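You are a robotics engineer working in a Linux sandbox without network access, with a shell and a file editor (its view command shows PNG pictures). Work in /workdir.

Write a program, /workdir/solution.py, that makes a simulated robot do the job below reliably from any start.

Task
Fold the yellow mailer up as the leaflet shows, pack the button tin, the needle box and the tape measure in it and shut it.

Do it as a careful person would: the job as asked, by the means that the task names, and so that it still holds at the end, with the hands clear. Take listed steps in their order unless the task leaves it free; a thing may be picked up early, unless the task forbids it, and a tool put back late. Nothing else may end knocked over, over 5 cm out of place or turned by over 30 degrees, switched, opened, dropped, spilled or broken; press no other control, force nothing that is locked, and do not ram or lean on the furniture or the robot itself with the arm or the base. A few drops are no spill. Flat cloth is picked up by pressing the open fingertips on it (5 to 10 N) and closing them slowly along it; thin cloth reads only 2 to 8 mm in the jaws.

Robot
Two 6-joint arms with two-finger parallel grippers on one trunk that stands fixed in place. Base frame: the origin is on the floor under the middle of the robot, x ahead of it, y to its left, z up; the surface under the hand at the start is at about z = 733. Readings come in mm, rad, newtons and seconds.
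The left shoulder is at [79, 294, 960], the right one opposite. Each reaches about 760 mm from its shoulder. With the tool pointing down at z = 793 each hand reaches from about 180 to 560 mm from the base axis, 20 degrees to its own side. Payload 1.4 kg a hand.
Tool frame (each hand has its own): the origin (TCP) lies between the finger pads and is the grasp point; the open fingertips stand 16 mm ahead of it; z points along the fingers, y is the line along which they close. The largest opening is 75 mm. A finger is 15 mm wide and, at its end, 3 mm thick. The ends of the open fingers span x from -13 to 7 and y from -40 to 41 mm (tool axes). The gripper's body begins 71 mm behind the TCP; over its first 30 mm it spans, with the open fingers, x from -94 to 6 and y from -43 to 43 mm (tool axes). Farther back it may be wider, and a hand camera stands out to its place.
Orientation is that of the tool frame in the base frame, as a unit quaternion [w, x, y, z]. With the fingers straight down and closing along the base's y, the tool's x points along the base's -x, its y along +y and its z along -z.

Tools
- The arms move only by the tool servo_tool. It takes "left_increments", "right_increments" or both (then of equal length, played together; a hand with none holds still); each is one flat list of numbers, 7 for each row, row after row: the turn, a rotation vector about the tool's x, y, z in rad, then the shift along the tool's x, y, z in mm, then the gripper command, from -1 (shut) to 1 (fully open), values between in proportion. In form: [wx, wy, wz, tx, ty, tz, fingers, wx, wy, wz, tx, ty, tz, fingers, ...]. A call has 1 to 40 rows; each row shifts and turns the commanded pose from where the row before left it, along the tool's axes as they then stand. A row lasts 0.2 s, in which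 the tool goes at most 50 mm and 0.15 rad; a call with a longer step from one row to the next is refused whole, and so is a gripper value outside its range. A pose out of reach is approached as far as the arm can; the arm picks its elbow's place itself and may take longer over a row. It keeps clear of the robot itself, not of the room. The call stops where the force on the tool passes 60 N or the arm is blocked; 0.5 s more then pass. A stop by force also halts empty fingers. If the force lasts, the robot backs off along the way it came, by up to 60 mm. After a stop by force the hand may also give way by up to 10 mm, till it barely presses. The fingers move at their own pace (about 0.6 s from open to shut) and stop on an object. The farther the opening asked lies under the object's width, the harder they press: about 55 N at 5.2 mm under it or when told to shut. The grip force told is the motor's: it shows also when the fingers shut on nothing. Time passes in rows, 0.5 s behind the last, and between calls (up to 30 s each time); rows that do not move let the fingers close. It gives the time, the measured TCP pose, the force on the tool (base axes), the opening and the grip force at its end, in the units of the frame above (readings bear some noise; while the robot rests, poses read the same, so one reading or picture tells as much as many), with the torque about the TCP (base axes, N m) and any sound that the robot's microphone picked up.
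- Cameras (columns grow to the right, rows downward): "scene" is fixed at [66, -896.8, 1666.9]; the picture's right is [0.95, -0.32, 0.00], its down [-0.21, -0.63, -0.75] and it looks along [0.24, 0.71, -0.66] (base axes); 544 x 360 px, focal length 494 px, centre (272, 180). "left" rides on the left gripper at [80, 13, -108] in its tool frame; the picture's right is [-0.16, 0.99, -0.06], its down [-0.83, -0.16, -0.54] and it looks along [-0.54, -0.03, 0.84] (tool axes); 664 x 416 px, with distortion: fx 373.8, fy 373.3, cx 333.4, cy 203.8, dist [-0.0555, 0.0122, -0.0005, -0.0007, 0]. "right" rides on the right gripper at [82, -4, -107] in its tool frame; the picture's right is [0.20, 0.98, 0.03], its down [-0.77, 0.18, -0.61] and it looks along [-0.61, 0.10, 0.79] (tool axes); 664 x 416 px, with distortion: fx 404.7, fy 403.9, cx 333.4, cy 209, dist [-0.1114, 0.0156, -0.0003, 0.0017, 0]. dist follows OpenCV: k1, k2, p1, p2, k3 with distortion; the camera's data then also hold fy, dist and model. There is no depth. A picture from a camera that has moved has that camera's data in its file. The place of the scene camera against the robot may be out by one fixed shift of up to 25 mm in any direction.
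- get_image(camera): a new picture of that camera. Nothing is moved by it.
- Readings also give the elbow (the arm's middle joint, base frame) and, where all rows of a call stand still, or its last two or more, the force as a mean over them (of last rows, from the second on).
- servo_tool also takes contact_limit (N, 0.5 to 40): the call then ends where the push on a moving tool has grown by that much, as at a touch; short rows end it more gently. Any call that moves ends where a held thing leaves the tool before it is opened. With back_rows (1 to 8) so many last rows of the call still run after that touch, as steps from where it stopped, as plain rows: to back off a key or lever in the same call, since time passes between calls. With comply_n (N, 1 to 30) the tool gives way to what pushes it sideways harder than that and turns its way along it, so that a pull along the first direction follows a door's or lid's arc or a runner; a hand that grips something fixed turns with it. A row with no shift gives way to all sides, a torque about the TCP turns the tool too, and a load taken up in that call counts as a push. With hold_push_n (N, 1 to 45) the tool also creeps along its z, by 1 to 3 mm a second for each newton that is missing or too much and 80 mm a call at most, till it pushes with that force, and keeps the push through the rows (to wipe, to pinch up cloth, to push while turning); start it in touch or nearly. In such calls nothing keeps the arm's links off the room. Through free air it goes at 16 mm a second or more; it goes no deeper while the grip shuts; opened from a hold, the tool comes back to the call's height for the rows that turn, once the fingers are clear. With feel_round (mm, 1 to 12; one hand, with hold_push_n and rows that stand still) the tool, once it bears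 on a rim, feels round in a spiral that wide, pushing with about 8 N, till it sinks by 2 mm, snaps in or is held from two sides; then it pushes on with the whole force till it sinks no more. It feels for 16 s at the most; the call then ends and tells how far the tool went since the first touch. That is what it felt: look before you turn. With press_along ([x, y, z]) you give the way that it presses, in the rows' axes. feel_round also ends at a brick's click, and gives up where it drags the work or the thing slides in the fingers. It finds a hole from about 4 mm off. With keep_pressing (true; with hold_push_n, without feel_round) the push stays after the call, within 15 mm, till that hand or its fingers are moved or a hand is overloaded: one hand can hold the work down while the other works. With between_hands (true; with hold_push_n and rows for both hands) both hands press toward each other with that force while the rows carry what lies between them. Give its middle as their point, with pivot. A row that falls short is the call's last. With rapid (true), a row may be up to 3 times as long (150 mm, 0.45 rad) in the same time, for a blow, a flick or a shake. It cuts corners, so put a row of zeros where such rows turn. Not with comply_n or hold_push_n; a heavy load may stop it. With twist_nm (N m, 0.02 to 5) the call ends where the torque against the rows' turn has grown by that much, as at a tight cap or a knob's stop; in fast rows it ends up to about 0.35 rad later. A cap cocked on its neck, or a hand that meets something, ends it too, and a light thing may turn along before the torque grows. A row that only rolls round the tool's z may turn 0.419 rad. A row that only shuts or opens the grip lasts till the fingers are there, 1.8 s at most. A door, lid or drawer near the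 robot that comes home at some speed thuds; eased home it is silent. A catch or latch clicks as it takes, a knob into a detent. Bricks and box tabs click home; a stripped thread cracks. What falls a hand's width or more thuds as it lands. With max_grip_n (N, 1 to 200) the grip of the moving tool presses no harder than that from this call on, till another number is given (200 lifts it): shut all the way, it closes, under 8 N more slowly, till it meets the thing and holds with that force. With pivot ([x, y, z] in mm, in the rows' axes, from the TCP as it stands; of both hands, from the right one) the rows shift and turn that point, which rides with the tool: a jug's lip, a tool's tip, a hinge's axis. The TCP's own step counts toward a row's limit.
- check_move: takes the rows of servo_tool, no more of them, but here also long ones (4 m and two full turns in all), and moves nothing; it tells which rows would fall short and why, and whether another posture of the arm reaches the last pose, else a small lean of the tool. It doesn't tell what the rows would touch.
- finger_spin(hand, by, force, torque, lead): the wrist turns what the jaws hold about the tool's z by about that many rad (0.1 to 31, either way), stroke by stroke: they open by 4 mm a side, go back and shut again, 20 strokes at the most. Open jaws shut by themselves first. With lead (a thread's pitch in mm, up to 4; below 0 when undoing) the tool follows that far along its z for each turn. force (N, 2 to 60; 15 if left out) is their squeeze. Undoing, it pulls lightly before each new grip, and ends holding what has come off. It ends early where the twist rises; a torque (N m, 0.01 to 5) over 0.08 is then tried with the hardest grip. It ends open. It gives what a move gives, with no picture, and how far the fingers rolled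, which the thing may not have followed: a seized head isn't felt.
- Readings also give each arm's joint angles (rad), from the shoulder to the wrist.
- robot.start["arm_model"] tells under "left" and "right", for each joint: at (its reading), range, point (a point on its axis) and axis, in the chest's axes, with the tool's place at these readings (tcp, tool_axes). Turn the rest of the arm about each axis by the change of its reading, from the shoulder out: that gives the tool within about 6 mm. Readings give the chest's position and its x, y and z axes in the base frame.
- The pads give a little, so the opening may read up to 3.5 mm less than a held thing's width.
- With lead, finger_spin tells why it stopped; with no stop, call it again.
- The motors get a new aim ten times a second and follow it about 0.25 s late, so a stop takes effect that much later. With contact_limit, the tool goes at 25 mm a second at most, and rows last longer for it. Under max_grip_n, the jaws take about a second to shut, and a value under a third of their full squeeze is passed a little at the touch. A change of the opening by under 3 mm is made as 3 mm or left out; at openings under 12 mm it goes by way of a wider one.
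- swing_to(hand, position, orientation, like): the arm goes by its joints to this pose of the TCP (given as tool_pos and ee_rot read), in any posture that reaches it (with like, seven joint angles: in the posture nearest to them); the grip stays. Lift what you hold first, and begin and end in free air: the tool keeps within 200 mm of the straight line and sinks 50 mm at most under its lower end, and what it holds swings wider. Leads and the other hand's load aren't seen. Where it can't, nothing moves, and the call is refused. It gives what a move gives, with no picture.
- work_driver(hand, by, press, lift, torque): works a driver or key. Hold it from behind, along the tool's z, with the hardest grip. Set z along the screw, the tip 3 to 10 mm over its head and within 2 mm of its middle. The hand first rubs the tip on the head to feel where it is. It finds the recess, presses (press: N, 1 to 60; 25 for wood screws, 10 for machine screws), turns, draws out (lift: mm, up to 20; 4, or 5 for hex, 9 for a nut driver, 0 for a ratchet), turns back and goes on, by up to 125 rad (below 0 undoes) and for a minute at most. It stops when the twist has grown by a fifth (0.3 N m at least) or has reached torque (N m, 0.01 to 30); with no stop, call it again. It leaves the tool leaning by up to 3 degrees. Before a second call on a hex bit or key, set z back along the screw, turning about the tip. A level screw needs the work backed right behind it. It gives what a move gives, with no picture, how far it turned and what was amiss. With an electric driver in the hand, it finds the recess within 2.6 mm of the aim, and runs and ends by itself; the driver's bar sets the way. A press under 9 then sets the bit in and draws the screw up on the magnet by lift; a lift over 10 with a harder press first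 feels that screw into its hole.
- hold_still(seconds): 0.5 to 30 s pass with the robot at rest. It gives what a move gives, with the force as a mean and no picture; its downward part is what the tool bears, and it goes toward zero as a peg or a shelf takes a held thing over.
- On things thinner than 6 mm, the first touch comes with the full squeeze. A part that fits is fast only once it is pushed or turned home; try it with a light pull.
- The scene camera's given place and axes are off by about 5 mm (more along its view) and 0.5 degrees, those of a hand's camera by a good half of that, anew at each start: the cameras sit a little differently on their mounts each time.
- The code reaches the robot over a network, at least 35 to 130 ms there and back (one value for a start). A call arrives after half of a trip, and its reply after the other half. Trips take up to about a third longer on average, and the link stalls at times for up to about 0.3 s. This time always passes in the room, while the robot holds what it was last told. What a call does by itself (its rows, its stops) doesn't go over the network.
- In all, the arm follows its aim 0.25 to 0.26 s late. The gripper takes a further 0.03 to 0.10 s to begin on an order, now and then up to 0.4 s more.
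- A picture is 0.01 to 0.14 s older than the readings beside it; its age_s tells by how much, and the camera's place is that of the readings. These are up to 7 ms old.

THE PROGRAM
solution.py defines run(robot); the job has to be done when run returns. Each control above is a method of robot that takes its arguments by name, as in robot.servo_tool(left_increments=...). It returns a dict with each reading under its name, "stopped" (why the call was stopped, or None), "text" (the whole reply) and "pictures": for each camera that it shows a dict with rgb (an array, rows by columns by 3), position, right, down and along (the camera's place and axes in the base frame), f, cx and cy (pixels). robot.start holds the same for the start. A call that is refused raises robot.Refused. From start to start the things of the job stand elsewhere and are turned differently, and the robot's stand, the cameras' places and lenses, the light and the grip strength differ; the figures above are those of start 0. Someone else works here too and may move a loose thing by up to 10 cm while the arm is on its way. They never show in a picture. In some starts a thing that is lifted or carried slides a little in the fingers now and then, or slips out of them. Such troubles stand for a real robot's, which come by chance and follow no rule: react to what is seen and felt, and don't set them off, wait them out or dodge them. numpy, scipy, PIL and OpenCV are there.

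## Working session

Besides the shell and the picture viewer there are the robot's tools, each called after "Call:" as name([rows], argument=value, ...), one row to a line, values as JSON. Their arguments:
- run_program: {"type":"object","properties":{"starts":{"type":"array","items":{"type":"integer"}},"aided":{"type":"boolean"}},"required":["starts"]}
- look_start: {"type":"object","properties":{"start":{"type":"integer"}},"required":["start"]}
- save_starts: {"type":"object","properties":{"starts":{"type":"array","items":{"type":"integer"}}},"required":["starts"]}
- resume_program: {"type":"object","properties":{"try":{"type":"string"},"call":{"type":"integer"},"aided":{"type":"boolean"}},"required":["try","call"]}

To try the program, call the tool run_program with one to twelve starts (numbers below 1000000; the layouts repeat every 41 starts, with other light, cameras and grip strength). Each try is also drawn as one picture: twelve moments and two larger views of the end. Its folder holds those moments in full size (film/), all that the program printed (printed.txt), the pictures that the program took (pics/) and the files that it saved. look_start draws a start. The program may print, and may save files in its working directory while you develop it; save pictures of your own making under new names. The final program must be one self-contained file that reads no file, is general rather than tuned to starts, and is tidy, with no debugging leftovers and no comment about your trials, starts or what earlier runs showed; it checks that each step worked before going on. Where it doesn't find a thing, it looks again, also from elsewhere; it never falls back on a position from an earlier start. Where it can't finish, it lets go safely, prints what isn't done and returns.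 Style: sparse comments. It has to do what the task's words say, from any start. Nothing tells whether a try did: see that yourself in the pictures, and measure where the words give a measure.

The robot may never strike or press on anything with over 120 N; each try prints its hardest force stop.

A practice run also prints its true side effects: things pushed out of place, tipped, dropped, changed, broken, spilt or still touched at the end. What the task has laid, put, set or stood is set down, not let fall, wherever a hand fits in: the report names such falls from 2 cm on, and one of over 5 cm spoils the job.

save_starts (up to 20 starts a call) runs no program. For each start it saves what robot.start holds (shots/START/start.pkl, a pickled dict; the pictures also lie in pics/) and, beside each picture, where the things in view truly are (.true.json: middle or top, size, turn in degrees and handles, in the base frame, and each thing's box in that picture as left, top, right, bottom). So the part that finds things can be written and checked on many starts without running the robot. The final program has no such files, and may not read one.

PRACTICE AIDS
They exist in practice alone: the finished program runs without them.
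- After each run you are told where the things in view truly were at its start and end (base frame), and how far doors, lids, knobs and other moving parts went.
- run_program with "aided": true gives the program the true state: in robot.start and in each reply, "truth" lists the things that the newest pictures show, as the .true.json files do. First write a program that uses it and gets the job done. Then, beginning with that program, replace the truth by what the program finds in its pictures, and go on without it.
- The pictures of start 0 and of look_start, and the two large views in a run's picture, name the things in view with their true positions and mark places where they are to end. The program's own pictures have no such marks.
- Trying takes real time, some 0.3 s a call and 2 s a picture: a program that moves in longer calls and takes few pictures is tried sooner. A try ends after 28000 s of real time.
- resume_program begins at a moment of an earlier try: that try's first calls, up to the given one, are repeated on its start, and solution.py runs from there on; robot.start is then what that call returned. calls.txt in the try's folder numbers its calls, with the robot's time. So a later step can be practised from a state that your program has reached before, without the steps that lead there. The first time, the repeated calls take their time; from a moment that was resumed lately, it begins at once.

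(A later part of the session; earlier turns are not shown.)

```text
truly, at the start (base frame, mm): yellow mailer middle [409.0, -96.0, 726.0], turned -41.0 degrees; button tin middle [439.0, 193.0, 736.0], turned -41.0 degrees; yellow mailer inside top [412.0, -92.0, 727.0], turned -41.0 degrees; needle box middle [265.0, 166.0, 735.0], turned 98.0 degrees; tape measure middle [465.0, -392.0, 734.0], turned 166.0 degrees; yellow mailer front wall middle [353.0, -161.0, 726.0], turned to 0.0 degrees (shut 90.0, open 0.0); yellow mailer right front ear middle [445.0, -239.0, 726.0], turned to -0.0 degrees (shut 90.0, open 0.0); yellow mailer left front ear middle [262.0, -81.0, 726.0], turned to -0.0 degrees (shut 90.0, open 0.0); yellow mailer right outer wall middle [505.0, -178.0, 726.0], turned to -0.0 degrees (shut 90.0, open 0.0); yellow mailer left inner wall middle [268.0, 27.0, 726.0], turned to 0.0 degrees (shut 90.0, open 0.0); yellow mailer left wall top middle [291.0, 7.0, 726.0], turned to 0.0 degrees (shut 90.0, open 0.0); yellow mailer left outer wall middle [314.0, -13.0, 726.0], turned to -0.0 degrees (shut 90.0, open 0.0); yellow mailer right wall top middle [528.0, -198.0, 726.0], turned to 0.0 degrees (shut 90.0, open 0.0); yellow mailer left back ear middle [374.0, 48.0, 726.0], turned to 0.0 degrees (shut 90.0, open 0.0); yellow mailer back wall middle [466.0, -30.0, 726.0], turned to -0.0 degrees (shut 90.0, open 0.0); yellow mailer right inner wall middle [551.0, -218.0, 726.0], turned to 0.0 degrees (shut 90.0, open 0.0)
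truly, at the end (base frame, mm): yellow mailer middle [422.0, 0.0, 726.0], turned -89.0 degrees; button tin middle [441.0, 52.0, 739.0], turned -108.0 degrees; yellow mailer inside top [426.0, 0.0, 727.0], turned -89.0 degrees; needle box middle [267.0, 236.0, 743.0], turned 166.0 degrees; tape measure middle [465.0, -392.0, 734.0], turned 166.0 degrees; yellow mailer left wall top middle [420.0, 95.0, 781.0], turned to 93.7 degrees (shut 90.0, open 0.0); yellow mailer right wall top middle [423.0, -95.0, 781.0], turned to 92.3 degrees (shut 90.0, open 0.0); yellow mailer left lid wing middle [480.0, 108.0, 840.0], turned to 0.0 degrees (shut 90.0, open 0.0); yellow mailer right front ear middle [390.0, -96.0, 752.0], turned to 89.5 degrees (shut 90.0, open 0.0); yellow mailer right lid wing middle [484.0, -106.0, 840.0], turned to 0.0 degrees (shut 90.0, open 0.0); yellow mailer left outer wall middle [420.0, 98.0, 754.0], turned to 89.5 degrees (shut 90.0, open 0.0); yellow mailer right outer wall middle [423.0, -99.0, 754.0], turned to 89.5 degrees (shut 90.0, open 0.0); yellow mailer left inner wall middle [420.0, 91.0, 753.0], turned to 85.5 degrees (shut 90.0, open 0.0); yellow mailer right inner wall middle [423.0, -92.0, 754.0], turned to 86.9 degrees (shut 90.0, open 0.0); yellow mailer front wall middle [362.0, -1.0, 753.0], turned to 89.4 degrees (shut 90.0, open 0.0); yellow mailer tuck flap middle [485.0, 1.0, 919.0], turned to -0.0 degrees (shut 90.0, open 0.0)
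truly, parts that move: yellow mailer front wall turns from 90 (shut) to 0 (open) degrees: 0 at the start, 0 to 146.6 on the way, 89.4 at the end; yellow mailer right front ear turns from 90 (shut) to 0 (open) degrees: -0 at the start, -27.9 to 153.2 on the way, 89.5 at the end; yellow mailer left front ear turns from 90 (shut) to 0 (open) degrees: -0 at the start, -27.9 to 153.6 on the way, 89.5 at the end; yellow mailer right outer wall turns from 90 (shut) to 0 (open) degrees: -0 at the start, -0 to 90.5 on the way, 89.5 at the end; yellow mailer left inner wall turns from 90 (shut) to 0 (open) degrees: 0 at the start, 0 to 104.2 on the way, 85.5 at the end; yellow mailer left wall top turns from 90 (shut) to 0 (open) degrees: 0 at the start, 0 to 99.6 on the way, 93.7 at the end; yellow mailer left outer wall turns from 90 (shut) to 0 (open) degrees: -0 at the start, -0 to 90.5 on the way, 89.5 at the end; yellow mailer right wall top turns from 90 (shut) to 0 (open) degrees: 0 at the start, 0 to 99.5 on the way, 92.3 at the end
trouble: the needle box is out of reach
trouble: the needle box is out of reach
trouble: the needle box is out of reach
trouble: the needle box is out of reach
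not done: packing the needle box, packing the tape measure, right lid wing, left lid wing, tuck flap, shutting the lid

start 108: the program ran to its end; ended at 1392 s after 890 calls; force stops 0; side effects: none; picture: runs/162_start108/film.png
truly, at the start (base frame, mm): yellow mailer middle [464.0, -137.0, 726.0], turned -95.0 degrees; button tin middle [641.0, 183.0, 736.0], turned -126.0 degrees; yellow mailer inside top [468.0, -138.0, 728.0], turned -95.0 degrees; needle box middle [386.0, 178.0, 735.0], turned 95.0 degrees; tape measure middle [560.0, -345.0, 734.0], turned -160.0 degrees; yellow mailer left inner wall middle [481.0, 49.0, 726.0], turned to 0.0 degrees (shut 90.0, open 0.0); yellow mailer left front ear middle [390.0, -9.0, 726.0], turned to -0.0 degrees (shut 90.0, open 0.0); yellow mailer front wall middle [378.0, -129.0, 726.0], turned to 0.0 degrees (shut 90.0, open 0.0); yellow mailer left wall top middle [479.0, 19.0, 726.0], turned to 0.0 degrees (shut 90.0, open 0.0); yellow mailer left outer wall middle [476.0, -12.0, 726.0], turned to -0.0 degrees (shut 90.0, open 0.0); yellow mailer right front ear middle [368.0, -250.0, 726.0], turned to -0.0 degrees (shut 90.0, open 0.0); yellow mailer right outer wall middle [452.0, -263.0, 726.0], turned to -0.0 degrees (shut 90.0, open 0.0); yellow mailer left back ear middle [560.0, -25.0, 726.0], turned to 0.0 degrees (shut 90.0, open 0.0); yellow mailer right wall top middle [449.0, -294.0, 726.0], turned to 0.0 degrees (shut 90.0, open 0.0); yellow mailer right inner wall middle [446.0, -324.0, 726.0], turned to 0.0 degrees (shut 90.0, open 0.0); yellow mailer back wall middle [550.0, -146.0, 726.0], turned to -0.0 degrees (shut 90.0, open 0.0)
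truly, at the end (base frame, mm): yellow mailer middle [401.0, -2.0, 726.0], turned -87.0 degrees; yellow mailer right wall top middle [406.0, -97.0, 781.0], turned to 93.2 degrees (shut 90.0, open 0.0); yellow mailer left wall top middle [396.0, 93.0, 781.0], turned to 93.8 degrees (shut 90.0, open 0.0); yellow mailer right outer wall middle [406.0, -101.0, 754.0], turned to 89.5 degrees (shut 90.0, open 0.0); yellow mailer left outer wall middle [396.0, 96.0, 754.0], turned to 89.5 degrees (shut 90.0, open 0.0); yellow mailer right lid wing middle [405.0, -89.0, 759.0], turned to 88.9 degrees (shut 90.0, open 0.0); yellow mailer left lid wing middle [396.0, 85.0, 759.0], turned to 88.9 degrees (shut 90.0, open 0.0); yellow mailer right inner wall middle [405.0, -93.0, 754.0], turned to 86.0 degrees (shut 90.0, open 0.0); yellow mailer left inner wall middle [396.0, 89.0, 754.0], turned to 85.5 degrees (shut 90.0, open 0.0); yellow mailer lid middle [401.0, -2.0, 779.0], turned to 91.1 degrees (shut 90.0, open 0.0); yellow mailer front wall middle [341.0, -5.0, 753.0], turned to 89.2 degrees (shut 90.0, open 0.0); yellow mailer tuck flap middle [344.0, -5.0, 752.0], turned to 88.5 degrees (shut 90.0, open 0.0); yellow mailer back wall middle [459.0, 1.0, 754.0], turned to 91.2 degrees (shut 90.0, open 0.0)
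truly, parts that move: yellow mailer left inner wall turns from 90 (shut) to 0 (open) degrees: 0 at the start, 0 to 98.8 on the way, 85.5 at the end; yellow mailer left front ear turns from 90 (shut) to 0 (open) degrees: -0 at the start, -21.1 to 154.1 on the way, 89.5 at the end; yellow mailer front wall turns from 90 (shut) to 0 (open) degrees: 0 at the start, 0 to 143.7 on the way, 89.2 at the end; yellow mailer left wall top turns from 90 (shut) to 0 (open) degrees: 0 at the start, 0 to 99.7 on the way, 93.8 at the end; yellow mailer left outer wall turns from 90 (shut) to 0 (open) degrees: -0 at the start, -0 to 90.5 on the way, 89.5 at the end; yellow mailer right front ear turns from 90 (shut) to 0 (open) degrees: -0 at the start, -21.1 to 157.7 on the way, 89.5 at the end; yellow mailer right outer wall turns from 90 (shut) to 0 (open) degrees: -0 at the start, -0 to 90.5 on the way, 89.5 at the end; yellow mailer left back ear turns from 90 (shut) to 0 (open) degrees: 0 at the start, 0 to 154.2 on the way, 89.5 at the end
the mailer is folded, packed and shut

start 109: the program ran to its end; ended at 1421 s after 913 calls; force stops 0; side effects: none; picture: runs/162_start109/film.png
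truly, at the start (base frame, mm): yellow mailer middle [291.0, -103.0, 736.0], turned -62.0 degrees; button tin middle [499.0, -263.0, 746.0], turned -15.0 degrees; yellow mailer inside top [294.0, -101.0, 737.0], turned -62.0 degrees; needle box middle [460.0, 247.0, 744.0], turned -91.0 degrees; tape measure middle [238.0, 278.0, 744.0], turned -82.0 degrees; yellow mailer left back ear middle [308.0, 44.0, 736.0], turned to 0.0 degrees (shut 90.0, open 0.0); yellow mailer left lid wing middle [392.0, 74.0, 736.0], turned to 0.0 degrees (shut 90.0, open 0.0); yellow mailer right outer wall middle [351.0, -214.0, 736.0], turned to -0.0 degrees (shut 90.0, open 0.0); yellow mailer front wall middle [215.0, -144.0, 736.0], turned to 0.0 degrees (shut 90.0, open 0.0); yellow mailer left inner wall middle [202.0, 62.0, 736.0], turned to 0.0 degrees (shut 90.0, open 0.0); yellow mailer left wall top middle [216.0, 35.0, 736.0], turned to 0.0 degrees (shut 90.0, open 0.0); yellow mailer back wall middle [367.0, -61.0, 736.0], turned to -0.0 degrees (shut 90.0, open 0.0); yellow mailer left outer wall middle [231.0, 8.0, 736.0], turned to -0.0 degrees (shut 90.0, open 0.0); yellow mailer right front ear middle [274.0, -250.0, 736.0], turned to -0.0 degrees (shut 90.0, open 0.0); yellow mailer right wall top middle [366.0, -241.0, 736.0], turned to 0.0 degrees (shut 90.0, open 0.0); yellow mailer right back ear middle [423.0, -168.0, 736.0], turned to 0.0 degrees (shut 90.0, open 0.0)
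truly, at the end (base frame, mm): yellow mailer middle [406.0, 17.0, 736.0], turned -86.0 degrees; yellow mailer left wall top middle [399.0, 112.0, 791.0], turned to 92.6 degrees (shut 90.0, open 0.0); yellow mailer right wall top middle [413.0, -78.0, 791.0], turned to 92.5 degrees (shut 90.0, open 0.0); yellow mailer left outer wall middle [399.0, 115.0, 764.0], turned to 89.5 degrees (shut 90.0, open 0.0); yellow mailer left lid wing middle [399.0, 104.0, 768.0], turned to 88.9 degrees (shut 90.0, open 0.0); yellow mailer left inner wall middle [399.0, 108.0, 764.0], turned to 86.6 degrees (shut 90.0, open 0.0); yellow mailer right outer wall middle [413.0, -82.0, 764.0], turned to 89.5 degrees (shut 90.0, open 0.0); yellow mailer right lid wing middle [412.0, -71.0, 768.0], turned to 88.9 degrees (shut 90.0, open 0.0); yellow mailer right inner wall middle [412.0, -75.0, 764.0], turned to 86.8 degrees (shut 90.0, open 0.0); yellow mailer lid middle [406.0, 17.0, 789.0], turned to 91.1 degrees (shut 90.0, open 0.0); yellow mailer front wall middle [347.0, 12.0, 763.0], turned to 89.2 degrees (shut 90.0, open 0.0); yellow mailer back wall middle [464.0, 21.0, 764.0], turned to 91.2 degrees (shut 90.0, open 0.0); leaflet middle [715.0, -96.0, 867.0], turned -100.0 degrees
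truly, parts that move: yellow mailer left back ear turns from 90 (shut) to 0 (open) degrees: 0 at the start, 0 to 151.6 on the way, 89.5 at the end; yellow mailer left lid wing turns from 90 (shut) to 0 (open) degrees: 0 at the start, -1 to 148 on the way, 88.9 at the end; yellow mailer right outer wall turns from 90 (shut) to 0 (open) degrees: -0 at the start, -0 to 90.5 on the way, 89.5 at the end; yellow mailer front wall turns from 90 (shut) to 0 (open) degrees: 0 at the start, 0 to 145.4 on the way, 89.2 at the end; yellow mailer left inner wall turns from 90 (shut) to 0 (open) degrees: 0 at the start, 0 to 103 on the way, 86.6 at the end; yellow mailer left wall top turns from 90 (shut) to 0 (open) degrees: 0 at the start, 0 to 99.7 on the way, 92.6 at the end; yellow mailer back wall turns from 90 (shut) to 0 (open) degrees: -0 at the start, -0 to 91.4 on the way, 91.2 at the end; yellow mailer left outer wall turns from 90 (shut) to 0 (open) degrees: -0 at the start, -0 to 90.5 on the way, 89.5 at the end
the mailer is folded, packed and shut

start 111: the program ran to its end; ended at 620 s after 399 calls; force stops 0; side effects: none; picture: runs/162_start111/film.png
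truly, at the start (base frame, mm): yellow mailer middle [432.0, 101.0, 732.0], turned -110.0 degrees; button tin middle [416.0, 367.0, 742.0], turned 147.0 degrees; yellow mailer inside top [436.0, 100.0, 733.0], turned -110.0 degrees; needle box middle [629.0, 323.0, 740.0], turned -43.0 degrees; tape measure middle [568.0, -173.0, 740.0], turned 109.0 degrees; yellow mailer right front ear middle [312.0, 16.0, 732.0], turned to -0.0 degrees (shut 90.0, open 0.0); yellow mailer right inner wall middle [369.0, -75.0, 732.0], turned to 0.0 degrees (shut 90.0, open 0.0); yellow mailer right wall top middle [380.0, -47.0, 732.0], turned to 0.0 degrees (shut 90.0, open 0.0); yellow mailer right outer wall middle [390.0, -18.0, 732.0], turned to -0.0 degrees (shut 90.0, open 0.0); yellow mailer left front ear middle [393.0, 243.0, 732.0], turned to -0.0 degrees (shut 90.0, open 0.0); yellow mailer front wall middle [351.0, 130.0, 732.0], turned to 0.0 degrees (shut 90.0, open 0.0); yellow mailer right back ear middle [472.0, -42.0, 732.0], turned to 0.0 degrees (shut 90.0, open 0.0); yellow mailer left outer wall middle [475.0, 220.0, 732.0], turned to -0.0 degrees (shut 90.0, open 0.0); yellow mailer left wall top middle [485.0, 249.0, 732.0], turned to 0.0 degrees (shut 90.0, open 0.0); yellow mailer left inner wall middle [496.0, 277.0, 732.0], turned to 0.0 degrees (shut 90.0, open 0.0); yellow mailer back wall middle [514.0, 72.0, 732.0], turned to -0.0 degrees (shut 90.0, open 0.0)
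truly, at the end (base frame, mm): yellow mailer middle [435.0, -5.0, 732.0], turned -92.0 degrees; button tin middle [404.0, 402.0, 742.0], turned 153.0 degrees; yellow mailer inside top [439.0, -5.0, 733.0], turned -92.0 degrees; needle box middle [629.0, 323.0, 740.0], turned -43.0 degrees; tape measure middle [394.0, -389.0, 740.0], turned 80.0 degrees; yellow mailer left front ear middle [369.0, 115.0, 758.0], turned to -23.8 degrees (shut 90.0, open 0.0); yellow mailer right front ear middle [362.0, -122.0, 758.0], turned to -23.8 degrees (shut 90.0, open 0.0); yellow mailer right inner wall middle [430.0, -192.0, 732.0], turned to 0.0 degrees (shut 90.0, open 0.0); yellow mailer right wall top middle [430.0, -162.0, 732.0], turned to 0.0 degrees (shut 90.0, open 0.0); yellow mailer left inner wall middle [440.0, 182.0, 732.0], turned to -0.0 degrees (shut 90.0, open 0.0); yellow mailer left wall top middle [439.0, 152.0, 732.0], turned to 0.1 degrees (shut 90.0, open 0.0); yellow mailer right outer wall middle [431.0, -131.0, 732.0], turned to 0.0 degrees (shut 90.0, open 0.0); yellow mailer left outer wall middle [439.0, 121.0, 732.0], turned to 0.1 degrees (shut 90.0, open 0.0); yellow mailer right back ear middle [494.0, -102.0, 769.0], turned to 89.6 degrees (shut 90.0, open 0.0); yellow mailer left back ear middle [499.0, 88.0, 769.0], turned to 89.4 degrees (shut 90.0, open 0.0); yellow mailer front wall middle [376.0, -3.0, 759.0], turned to 90.2 degrees (shut 90.0, open 0.0)
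truly, parts that move: yellow mailer right front ear turns from 90 (shut) to 0 (open) degrees: -0 at the start, -45.8 to 0.2 on the way, -23.8 at the end; yellow mailer right inner wall turns from 90 (shut) to 0 (open) degrees: 0 at the start, 0 to 0.1 on the way, 0 at the end; yellow mailer right wall top turns from 90 (shut) to 0 (open) degrees: 0 at the start, 0 to 0 on the way, 0 at the end; yellow mailer right outer wall turns from 90 (shut) to 0 (open) degrees: -0 at the start, -0 to 1.1 on the way, 0 at the end; yellow mailer left front ear turns from 90 (shut) to 0 (open) degrees: -0 at the start, -45.8 to 0.3 on the way, -23.8 at the end; yellow mailer front wall turns from 90 (shut) to 0 (open) degrees: 0 at the start, 0 to 151 on the way, 90.2 at the end; yellow mailer right back ear turns from 90 (shut) to 0 (open) degrees: 0 at the start, 0 to 154.9 on the way, 89.6 at the end; yellow mailer left outer wall turns from 90 (shut) to 0 (open) degrees: -0 at the start, -0 to 1 on the way, 0.1 at the end
trouble: the right hand fell short
trouble: the right hand fell short
trouble: the right hand fell short
not done: front wall, right front ear, left front ear, right side wall, left side wall, packing the button tin, packing the needle box, packing the tape measure, right lid wing, left lid wing, tuck flap, shutting the lid

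start 112: the program ran to its end; ended at 942 s after 614 calls; force stops 0; side effects: none; picture: runs/162_start112/film.png
truly, at the start (base frame, mm): yellow mailer middle [315.0, -256.0, 722.0], turned -30.0 degrees; button tin middle [236.0, -499.0, 733.0], turned -155.0 degrees; yellow mailer inside top [317.0, -253.0, 723.0], turned -30.0 degrees; needle box middle [351.0, 75.0, 730.0], turned 158.0 degrees; tape measure middle [580.0, 183.0, 730.0], turned -157.0 degrees; yellow mailer left lid wing middle [308.0, -53.0, 722.0], turned to 0.0 degrees (shut 90.0, open 0.0); yellow mailer right front ear middle [377.0, -390.0, 722.0], turned to -0.0 degrees (shut 90.0, open 0.0); yellow mailer left back ear middle [252.0, -122.0, 722.0], turned to 0.0 degrees (shut 90.0, open 0.0); yellow mailer front wall middle [271.0, -331.0, 722.0], turned to 0.0 degrees (shut 90.0, open 0.0); yellow mailer right outer wall middle [424.0, -319.0, 722.0], turned to -0.0 degrees (shut 90.0, open 0.0); yellow mailer right wall top middle [450.0, -334.0, 722.0], turned to 0.0 degrees (shut 90.0, open 0.0); yellow mailer lid middle [400.0, -107.0, 722.0], turned to -0.0 degrees (shut 90.0, open 0.0); yellow mailer right inner wall middle [477.0, -350.0, 722.0], turned to 0.0 degrees (shut 90.0, open 0.0); yellow mailer tuck flap middle [441.0, -37.0, 722.0], turned to -0.0 degrees (shut 90.0, open 0.0); yellow mailer left wall top middle [179.0, -178.0, 722.0], turned to -0.0 degrees (shut 90.0, open 0.0); yellow mailer back wall middle [358.0, -181.0, 722.0], turned to -0.0 degrees (shut 90.0, open 0.0)
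truly, at the end (base frame, mm): yellow mailer middle [415.0, 8.0, 722.0], turned -90.0 degrees; button tin middle [170.0, -557.0, 733.0], turned -157.0 degrees; yellow mailer inside top [419.0, 8.0, 723.0], turned -90.0 degrees; tape measure middle [396.0, 394.0, 730.0], turned -128.0 degrees; yellow mailer right wall top middle [416.0, -87.0, 777.0], turned to 91.8 degrees (shut 90.0, open 0.0); yellow mailer left wall top middle [415.0, 104.0, 777.0], turned to 92.7 degrees (shut 90.0, open 0.0); yellow mailer right front ear middle [382.0, -87.0, 748.0], turned to 89.5 degrees (shut 90.0, open 0.0); yellow mailer left front ear middle [382.0, 103.0, 748.0], turned to 89.5 degrees (shut 90.0, open 0.0); yellow mailer right lid wing middle [476.0, -98.0, 836.0], turned to 0.0 degrees (shut 90.0, open 0.0); yellow mailer left lid wing middle [475.0, 116.0, 836.0], turned to 0.0 degrees (shut 90.0, open 0.0); yellow mailer right outer wall middle [416.0, -90.0, 749.0], turned to 89.5 degrees (shut 90.0, open 0.0); yellow mailer left outer wall middle [415.0, 107.0, 749.0], turned to 89.5 degrees (shut 90.0, open 0.0); yellow mailer right inner wall middle [415.0, -83.0, 749.0], turned to 87.4 degrees (shut 90.0, open 0.0); yellow mailer left inner wall middle [415.0, 100.0, 749.0], turned to 86.6 degrees (shut 90.0, open 0.0); yellow mailer front wall middle [356.0, 8.0, 749.0], turned to 89.3 degrees (shut 90.0, open 0.0); yellow mailer tuck flap middle [477.0, 9.0, 915.0], turned to 0.0 degrees (shut 90.0, open 0.0)
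truly, parts that move: yellow mailer left lid wing turns from 90 (shut) to 0 (open) degrees: 0 at the start, 0 to 0 on the way, 0 at the end; yellow mailer right front ear turns from 90 (shut) to 0 (open) degrees: -0 at the start, -27.9 to 159.9 on the way, 89.5 at the end; yellow mailer left back ear turns from 90 (shut) to 0 (open) degrees: 0 at the start, 0 to 151 on the way, 89.5 at the end; yellow mailer front wall turns from 90 (shut) to 0 (open) degrees: 0 at the start, 0 to 146.5 on the way, 89.3 at the end; yellow mailer right outer wall turns from 90 (shut) to 0 (open) degrees: -0 at the start, -0 to 90.7 on the way, 89.5 at the end; yellow mailer right wall top turns from 90 (shut) to 0 (open) degrees: 0 at the start, 0 to 99.3 on the way, 91.8 at the end; yellow mailer lid turns from 90 (shut) to 0 (open) degrees: -0 at the start, -0.5 to -0 on the way, -0.2 at the end; yellow mailer right inner wall turns from 90 (shut) to 0 (open) degrees: 0 at the start, 0 to 109.2 on the way, 87.4 at the end
trouble: the right hand cannot reach [ 188. -489.  801.]
trouble: the right hand cannot reach [ 215. -481.  804.]
trouble: the right hand cannot reach [ 215. -481.  804.]
not done: packing the button tin, packing the needle box, packing the tape measure, right lid wing, left lid wing, tuck flap, shutting the lid

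start 113: the program ran to its end; ended at 1505 s after 987 calls; force stops 0; side effects: none; picture: runs/162_start113/film.png
truly, at the start (base frame, mm): yellow mailer middle [488.0, -145.0, 732.0], turned -14.0 degrees; button tin middle [350.0, 88.0, 742.0], turned -85.0 degrees; yellow mailer inside top [489.0, -141.0, 733.0], turned -14.0 degrees; needle box middle [510.0, 225.0, 740.0], turned -21.0 degrees; tape measure middle [667.0, -408.0, 740.0], turned 61.0 degrees; yellow mailer left front ear middle [350.0, -198.0, 732.0], turned to -0.0 degrees (shut 90.0, open 0.0); yellow mailer left outer wall middle [365.0, -114.0, 732.0], turned to -0.0 degrees (shut 90.0, open 0.0); yellow mailer left wall top middle [336.0, -106.0, 732.0], turned to -0.0 degrees (shut 90.0, open 0.0); yellow mailer left inner wall middle [306.0, -99.0, 732.0], turned to -0.0 degrees (shut 90.0, open 0.0); yellow mailer left lid wing middle [426.0, 49.0, 732.0], turned to 0.0 degrees (shut 90.0, open 0.0); yellow mailer front wall middle [467.0, -228.0, 732.0], turned to 0.0 degrees (shut 90.0, open 0.0); yellow mailer left back ear middle [391.0, -32.0, 732.0], turned to 0.0 degrees (shut 90.0, open 0.0); yellow mailer back wall middle [509.0, -60.0, 732.0], turned to -0.0 degrees (shut 90.0, open 0.0); yellow mailer lid middle [529.0, 22.0, 732.0], turned to -0.0 degrees (shut 90.0, open 0.0); yellow mailer tuck flap middle [549.0, 101.0, 732.0], turned to -0.0 degrees (shut 90.0, open 0.0); yellow mailer right front ear middle [584.0, -257.0, 732.0], turned to -0.0 degrees (shut 90.0, open 0.0)
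truly, at the end (base frame, mm): yellow mailer middle [393.0, -14.0, 732.0], turned -88.0 degrees; yellow mailer left wall top middle [390.0, 81.0, 787.0], turned to 93.5 degrees (shut 90.0, open 0.0); yellow mailer right wall top middle [395.0, -109.0, 787.0], turned to 92.2 degrees (shut 90.0, open 0.0); yellow mailer left outer wall middle [390.0, 85.0, 760.0], turned to 89.5 degrees (shut 90.0, open 0.0); yellow mailer right outer wall middle [395.0, -112.0, 760.0], turned to 89.5 degrees (shut 90.0, open 0.0); yellow mailer right lid wing middle [395.0, -101.0, 764.0], turned to 88.9 degrees (shut 90.0, open 0.0); yellow mailer left lid wing middle [390.0, 74.0, 764.0], turned to 88.9 degrees (shut 90.0, open 0.0); yellow mailer right inner wall middle [395.0, -105.0, 760.0], turned to 87.1 degrees (shut 90.0, open 0.0); yellow mailer left inner wall middle [390.0, 78.0, 759.0], turned to 85.8 degrees (shut 90.0, open 0.0); yellow mailer lid middle [393.0, -14.0, 784.0], turned to 91.5 degrees (shut 90.0, open 0.0); yellow mailer front wall middle [333.0, -15.0, 759.0], turned to 89.4 degrees (shut 90.0, open 0.0); yellow mailer tuck flap middle [336.0, -15.0, 758.0], turned to 88.0 degrees (shut 90.0, open 0.0); yellow mailer back wall middle [451.0, -12.0, 759.0], turned to 90.8 degrees (shut 90.0, open 0.0)
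truly, parts that move: yellow mailer left front ear turns from 90 (shut) to 0 (open) degrees: -0 at the start, -27.9 to 156.3 on the way, 89.5 at the end; yellow mailer left outer wall turns from 90 (shut) to 0 (open) degrees: -0 at the start, -0 to 90.5 on the way, 89.5 at the end; yellow mailer left wall top turns from 90 (shut) to 0 (open) degrees: -0 at the start, -0 to 99.6 on the way, 93.5 at the end; yellow mailer left inner wall turns from 90 (shut) to 0 (open) degrees: -0 at the start, -0 to 109.3 on the way, 85.8 at the end; yellow mailer left lid wing turns from 90 (shut) to 0 (open) degrees: 0 at the start, 0 to 147.8 on the way, 88.9 at the end; yellow mailer front wall turns from 90 (shut) to 0 (open) degrees: 0 at the start, 0 to 146.8 on the way, 89.4 at the end; yellow mailer left back ear turns from 90 (shut) to 0 (open) degrees: 0 at the start, 0 to 153.8 on the way, 89.5 at the end; yellow mailer back wall turns from 90 (shut) to 0 (open) degrees: -0 at the start, -0 to 91.4 on the way, 90.8 at the end
the mailer is folded, packed and shut

start 114: the program ran to its end; ended at 1413 s after 882 calls; force stops 0; side effects: none; picture: runs/162_start114/film.png
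truly, at the start (base frame, mm): yellow mailer middle [379.0, 66.0, 732.0], turned -67.0 degrees; button tin middle [255.0, 355.0, 743.0], turned 88.0 degrees; yellow mailer inside top [383.0, 67.0, 734.0], turned -67.0 degrees; needle box middle [473.0, 353.0, 741.0], turned -134.0 degrees; tape measure middle [527.0, -237.0, 740.0], turned 64.0 degrees; yellow mailer left inner wall middle [307.0, 238.0, 732.0], turned to 0.0 degrees (shut 90.0, open 0.0); yellow mailer left wall top middle [319.0, 210.0, 732.0], turned to 0.0 degrees (shut 90.0, open 0.0); yellow mailer left outer wall middle [331.0, 182.0, 732.0], turned to -0.0 degrees (shut 90.0, open 0.0); yellow mailer left back ear middle [411.0, 210.0, 732.0], turned to 0.0 degrees (shut 90.0, open 0.0); yellow mailer left front ear middle [254.0, 144.0, 732.0], turned to -0.0 degrees (shut 90.0, open 0.0); yellow mailer left lid wing middle [497.0, 231.0, 732.0], turned to 0.0 degrees (shut 90.0, open 0.0); yellow mailer back wall middle [459.0, 99.0, 732.0], turned to -0.0 degrees (shut 90.0, open 0.0); yellow mailer front wall middle [300.0, 32.0, 732.0], turned to 0.0 degrees (shut 90.0, open 0.0); yellow mailer lid middle [538.0, 132.0, 732.0], turned to -0.0 degrees (shut 90.0, open 0.0); yellow mailer tuck flap middle [612.0, 164.0, 732.0], turned to -0.0 degrees (shut 90.0, open 0.0); yellow mailer right back ear middle [505.0, -13.0, 732.0], turned to 0.0 degrees (shut 90.0, open 0.0)
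truly, at the end (base frame, mm): yellow mailer middle [380.0, 1.0, 732.0], turned -82.0 degrees; yellow mailer left wall top middle [367.0, 96.0, 787.0], turned to 93.9 degrees (shut 90.0, open 0.0); yellow mailer right wall top middle [392.0, -93.0, 787.0], turned to 92.0 degrees (shut 90.0, open 0.0); yellow mailer right front ear middle [359.0, -97.0, 759.0], turned to 89.5 degrees (shut 90.0, open 0.0); yellow mailer left outer wall middle [366.0, 99.0, 760.0], turned to 89.5 degrees (shut 90.0, open 0.0); yellow mailer left lid wing middle [368.0, 88.0, 765.0], turned to 88.9 degrees (shut 90.0, open 0.0); yellow mailer left inner wall middle [367.0, 92.0, 760.0], turned to 85.3 degrees (shut 90.0, open 0.0); yellow mailer right outer wall middle [393.0, -96.0, 760.0], turned to 89.5 degrees (shut 90.0, open 0.0); yellow mailer right lid wing middle [391.0, -85.0, 765.0], turned to 88.9 degrees (shut 90.0, open 0.0); yellow mailer right inner wall middle [392.0, -89.0, 760.0], turned to 87.3 degrees (shut 90.0, open 0.0); yellow mailer lid middle [380.0, 1.0, 785.0], turned to 91.1 degrees (shut 90.0, open 0.0); yellow mailer front wall middle [321.0, -7.0, 760.0], turned to 89.2 degrees (shut 90.0, open 0.0); yellow mailer tuck flap middle [324.0, -6.0, 759.0], turned to 88.4 degrees (shut 90.0, open 0.0); yellow mailer back wall middle [437.0, 9.0, 760.0], turned to 91.2 degrees (shut 90.0, open 0.0)
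truly, parts that move: yellow mailer left inner wall turns from 90 (shut) to 0 (open) degrees: 0 at the start, 0 to 98.7 on the way, 85.3 at the end; yellow mailer left wall top turns from 90 (shut) to 0 (open) degrees: 0 at the start, 0 to 99.3 on the way, 93.9 at the end; yellow mailer left outer wall turns from 90 (shut) to 0 (open) degrees: -0 at the start, -0 to 90.5 on the way, 89.5 at the end; yellow mailer left back ear turns from 90 (shut) to 0 (open) degrees: 0 at the start, 0 to 151.5 on the way, 89.5 at the end; yellow mailer left front ear turns from 90 (shut) to 0 (open) degrees: -0 at the start, -27.1 to 155.6 on the way, 89.5 at the end; yellow mailer left lid wing turns from 90 (shut) to 0 (open) degrees: 0 at the start, -1 to 148.1 on the way, 88.9 at the end; yellow mailer back wall turns from 90 (shut) to 0 (open) degrees: -0 at the start, -0 to 91.4 on the way, 91.2 at the end; yellow mailer front wall turns from 90 (shut) to 0 (open) degrees: 0 at the start, 0 to 145.9 on the way, 89.2 at the end
the mailer is folded, packed and shut

start 115: the program ran to its end; ended at 2059 s after 1374 calls; force stops 0; side effects: none; picture: runs/162_start115/film.png
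truly, at the start (base frame, mm): yellow mailer middle [445.0, 46.0, 734.0], turned 112.0 degrees; button tin middle [295.0, 260.0, 744.0], turned -126.0 degrees; yellow mailer inside top [442.0, 45.0, 736.0], turned 112.0 degrees; needle box middle [654.0, 234.0, 742.0], turned 177.0 degrees; tape measure middle [501.0, -258.0, 742.0], turned -91.0 degrees; yellow mailer left lid wing middle [324.0, -117.0, 734.0], turned to 0.0 degrees (shut 90.0, open 0.0); yellow mailer right back ear middle [321.0, 127.0, 734.0], turned to 0.0 degrees (shut 90.0, open 0.0); yellow mailer lid middle [286.0, -17.0, 734.0], turned to -0.0 degrees (shut 90.0, open 0.0); yellow mailer right lid wing middle [245.0, 82.0, 734.0], turned to 0.0 degrees (shut 90.0, open 0.0); yellow mailer left back ear middle [411.0, -97.0, 734.0], turned to 0.0 degrees (shut 90.0, open 0.0); yellow mailer right wall top middle [387.0, 192.0, 734.0], turned to 0.0 degrees (shut 90.0, open 0.0); yellow mailer right outer wall middle [399.0, 163.0, 734.0], turned to -0.0 degrees (shut 90.0, open 0.0); yellow mailer back wall middle [365.0, 14.0, 734.0], turned to -0.0 degrees (shut 90.0, open 0.0); yellow mailer right inner wall middle [376.0, 220.0, 734.0], turned to 0.0 degrees (shut 90.0, open 0.0); yellow mailer tuck flap middle [211.0, -47.0, 734.0], turned to -0.0 degrees (shut 90.0, open 0.0); yellow mailer left outer wall middle [492.0, -71.0, 734.0], turned to -0.0 degrees (shut 90.0, open 0.0)
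truly, at the end (base frame, mm): yellow mailer middle [273.0, -67.0, 734.0], turned -82.0 degrees; button tin middle [294.0, -1.0, 747.0], turned -151.0 degrees; needle box middle [268.0, -61.0, 745.0], turned -176.0 degrees; yellow mailer right lid wing middle [284.0, -154.0, 808.0], turned to 87.7 degrees (shut 90.0, open 0.0); yellow mailer right wall top middle [287.0, -161.0, 789.0], turned to 92.4 degrees (shut 90.0, open 0.0); yellow mailer right outer wall middle [287.0, -165.0, 762.0], turned to 89.5 degrees (shut 90.0, open 0.0); yellow mailer tuck flap middle [217.0, -75.0, 846.0], turned to 60.8 degrees (shut 90.0, open 0.0); yellow mailer right front ear middle [254.0, -166.0, 760.0], turned to 89.5 degrees (shut 90.0, open 0.0); yellow mailer right inner wall middle [286.0, -157.0, 762.0], turned to 86.9 degrees (shut 90.0, open 0.0); yellow mailer left lid wing middle [259.0, 20.0, 808.0], turned to 87.7 degrees (shut 90.0, open 0.0); yellow mailer left wall top middle [260.0, 27.0, 789.0], turned to 93.3 degrees (shut 90.0, open 0.0); yellow mailer lid middle [285.0, -65.0, 823.0], turned to 53.5 degrees (shut 90.0, open 0.0); yellow mailer left outer wall middle [259.0, 31.0, 762.0], turned to 89.5 degrees (shut 90.0, open 0.0); yellow mailer front wall middle [215.0, -75.0, 762.0], turned to 90.6 degrees (shut 90.0, open 0.0); yellow mailer back wall middle [331.0, -59.0, 762.0], turned to 90.7 degrees (shut 90.0, open 0.0)
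truly, parts that move: yellow mailer left lid wing turns from 90 (shut) to 0 (open) degrees: 0 at the start, -0.7 to 147.8 on the way, 87.7 at the end; yellow mailer right back ear turns from 90 (shut) to 0 (open) degrees: 0 at the start, 0 to 150.9 on the way, 89.5 at the end; yellow mailer lid turns from 90 (shut) to 0 (open) degrees: -0 at the start, -2.5 to 86.8 on the way, 53.5 at the end; yellow mailer right lid wing turns from 90 (shut) to 0 (open) degrees: 0 at the start, 0 to 151.4 on the way, 87.7 at the end; yellow mailer left back ear turns from 90 (shut) to 0 (open) degrees: 0 at the start, 0 to 153.5 on the way, 89.5 at the end; yellow mailer right wall top turns from 90 (shut) to 0 (open) degrees: 0 at the start, 0 to 99.5 on the way, 92.4 at the end; yellow mailer right outer wall turns from 90 (shut) to 0 (open) degrees: -0 at the start, -0 to 90.5 on the way, 89.5 at the end; yellow mailer back wall turns from 90 (shut) to 0 (open) degrees: -0 at the start, -0 to 91.4 on the way, 90.7 at the end
trouble: the right hand fell short
trouble: the right hand fell short
trouble: the right hand fell short
not done: shutting the lid

start 116: the program ran to its end; ended at 1466 s after 934 calls; force stops 1, the hardest at 60 N; side effects: none; picture: runs/162_start116/film.png
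truly, at the start (base frame, mm): yellow mailer middle [385.0, 0.0, 736.0], turned -97.0 degrees; button tin middle [548.0, 224.0, 746.0], turned 153.0 degrees; yellow mailer inside top [389.0, 0.0, 738.0], turned -97.0 degrees; needle box middle [536.0, 289.0, 745.0], turned -170.0 degrees; tape measure middle [483.0, -292.0, 744.0], turned 131.0 degrees; yellow mailer right front ear middle [286.0, -110.0, 736.0], turned to -0.0 degrees (shut 90.0, open 0.0); yellow mailer right outer wall middle [370.0, -125.0, 736.0], turned to -0.0 degrees (shut 90.0, open 0.0); yellow mailer right wall top middle [367.0, -155.0, 736.0], turned to 0.0 degrees (shut 90.0, open 0.0); yellow mailer front wall middle [299.0, 10.0, 736.0], turned to 0.0 degrees (shut 90.0, open 0.0); yellow mailer right inner wall middle [363.0, -185.0, 736.0], turned to 0.0 degrees (shut 90.0, open 0.0); yellow mailer right back ear middle [455.0, -129.0, 736.0], turned to 0.0 degrees (shut 90.0, open 0.0); yellow mailer back wall middle [471.0, -9.0, 736.0], turned to -0.0 degrees (shut 90.0, open 0.0); yellow mailer left front ear middle [314.0, 130.0, 736.0], turned to -0.0 degrees (shut 90.0, open 0.0); yellow mailer left outer wall middle [399.0, 126.0, 736.0], turned to -0.0 degrees (shut 90.0, open 0.0); yellow mailer right lid wing middle [544.0, -126.0, 736.0], turned to 0.0 degrees (shut 90.0, open 0.0); yellow mailer lid middle [555.0, -19.0, 736.0], turned to -0.0 degrees (shut 90.0, open 0.0)
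truly, at the end (base frame, mm): yellow mailer middle [411.0, -4.0, 736.0], turned -87.0 degrees; yellow mailer left wall top middle [406.0, 91.0, 791.0], turned to 93.5 degrees (shut 90.0, open 0.0); yellow mailer right wall top middle [417.0, -99.0, 791.0], turned to 91.3 degrees (shut 90.0, open 0.0); yellow mailer left outer wall middle [406.0, 95.0, 764.0], turned to 89.5 degrees (shut 90.0, open 0.0); yellow mailer left inner wall middle [406.0, 87.0, 764.0], turned to 85.7 degrees (shut 90.0, open 0.0); yellow mailer right outer wall middle [417.0, -102.0, 764.0], turned to 89.5 degrees (shut 90.0, open 0.0); yellow mailer right lid wing middle [416.0, -91.0, 769.0], turned to 88.9 degrees (shut 90.0, open 0.0); yellow mailer right inner wall middle [417.0, -95.0, 764.0], turned to 88.0 degrees (shut 90.0, open 0.0); yellow mailer lid middle [412.0, -4.0, 789.0], turned to 91.1 degrees (shut 90.0, open 0.0); yellow mailer front wall middle [352.0, -7.0, 764.0], turned to 89.2 degrees (shut 90.0, open 0.0); yellow mailer tuck flap middle [355.0, -7.0, 763.0], turned to 88.5 degrees (shut 90.0, open 0.0); yellow mailer back wall middle [470.0, 0.0, 764.0], turned to 91.3 degrees (shut 90.0, open 0.0)
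truly, parts that move: yellow mailer right front ear turns from 90 (shut) to 0 (open) degrees: -0 at the start, -27.9 to 154.7 on the way, 89.5 at the end; yellow mailer right outer wall turns from 90 (shut) to 0 (open) degrees: -0 at the start, -0 to 90.5 on the way, 89.5 at the end; yellow mailer right wall top turns from 90 (shut) to 0 (open) degrees: 0 at the start, 0 to 99.7 on the way, 91.3 at the end; yellow mailer front wall turns from 90 (shut) to 0 (open) degrees: 0 at the start, 0 to 146.7 on the way, 89.2 at the end; yellow mailer right inner wall turns from 90 (shut) to 0 (open) degrees: 0 at the start, 0 to 110.2 on the way, 88 at the end; yellow mailer right back ear turns from 90 (shut) to 0 (open) degrees: 0 at the start, 0 to 151.6 on the way, 89.5 at the end; yellow mailer back wall turns from 90 (shut) to 0 (open) degrees: -0 at the start, -0 to 91.4 on the way, 91.3 at the end; yellow mailer left front ear turns from 90 (shut) to 0 (open) degrees: -0 at the start, -27.9 to 151.5 on the way, 89.5 at the end
trouble: a move was cut short: stopped in row 2 (left hand): the force on the tool passed its limit at 60 N (the readings are from after the stop); the commanded pose is now the measured one
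the mailer is folded, packed and shut
```

```bash
cd /workdir; ls; wc -l src/*.py; ls runs | grep ^162; cat runs/162_start101/printed.txt; cat b.sh
```

```text
__pycache__
b.sh
bk.py
c1.py
c1_0.pkl
c1_1.pkl
c2.py
c2_0.pkl
c2_1.pkl
c2r.py
c3.py
c4.py
c5.py
c6.py
c7.py
cal.pkl
cal65.pkl
ck
ck2
ckl.py
clear.py
crop.py
d1.py
d2.py
d3.py
d4.py
d5.py
d6.py
devcal.pkl
devcal.py
dl.py
dr.sh
dry.py
drysteps.py
ds
ds.py
fin.py
gr.sh
it.pkl
it.py
it2.py
it3.py
keep
keep.pkl
lg.sh
lib.py
lk.py
lk2.py
lk3.py
log.pkl
ls.py
mont.py
o1.txt
o2.txt
old
ov.sh
pics
probe.py
pv.py
pw.py
rays_old.txt
reach.py
reg.py
rep.py
runs
shots
sl.sh
solution.py
sq.py
src
start0
stiff.pkl
sv.py
sv2.py
t.py
t0.py
t1.py
t10.py
t11.py
t12.py
t13.py
t2.py
t20.py
t21.py
t22.py
t23.py
t24.py
t25.py
t26.py
t27.py
t3.py
t30.py
t31.py
t32.py
t33.py
t34.py
t35.py
t36.py
t37.py
t4.py
t5.py
t50.py
t51.py
t52.py
t6.py
t60.py
t7.py
t8.py
t9.py
tab.py
tk.py
tk2.py
v.sh
vw.py
w1.py
    58 src/arm.py
   179 src/bench.py
    44 src/box.py
    52 src/cam.py
    56 src/dev.py
   161 src/dev2.py
    37 src/e1.py
    29 src/e10.py
    15 src/e11.py
    58 src/e12.py
   218 src/e13.py
   218 src/e13_full.py
    13 src/e14.py
    14 src/e15.py
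    24 src/e2.py
    13 src/e3.py
    13 src/e4.py
    27 src/e5.py
    17 src/e6.py
    17 src/e7.py
    16 src/e8.py
    50 src/e9.py
    46 src/job.py
     7 src/job0.py
    89 src/kin.py
   154 src/lid.py
   171 src/lid_old.py
    51 src/pack.py
   235 src/rig.py
    30 src/rig0.py
   369 src/setup.py
   178 src/sides.py
   126 src/sight.py
   123 src/table.py
   166 src/track.py
   209 src/walls.py
  3283 total
162_start101
162_start102
162_start103
162_start108
162_start109
162_start111
162_start112
162_start113
162_start114
162_start115
162_start116
162_start99
trouble: the right hand fell short
trouble: the right hand fell short
trouble: the right hand fell short
not done: shutting the lid
# b.sh [STOP [TRACE [CAMS]]] dev build; b.sh final
P="kin cam arm box rig track sight table bench setup walls sides pack lid job"
for k in $P; do [ -f src/$k.py ] && cat src/$k.py; done > solution.py
[ "$1" = final ] || { cat src/dev2.py; echo "LIMIT=${LIMIT:-0};STOP=${1:-99};TRACE='$2'.split();CAMS='${3:-scene}'.split()"; } >> solution.py
python3 -m py_compile solution.py
```

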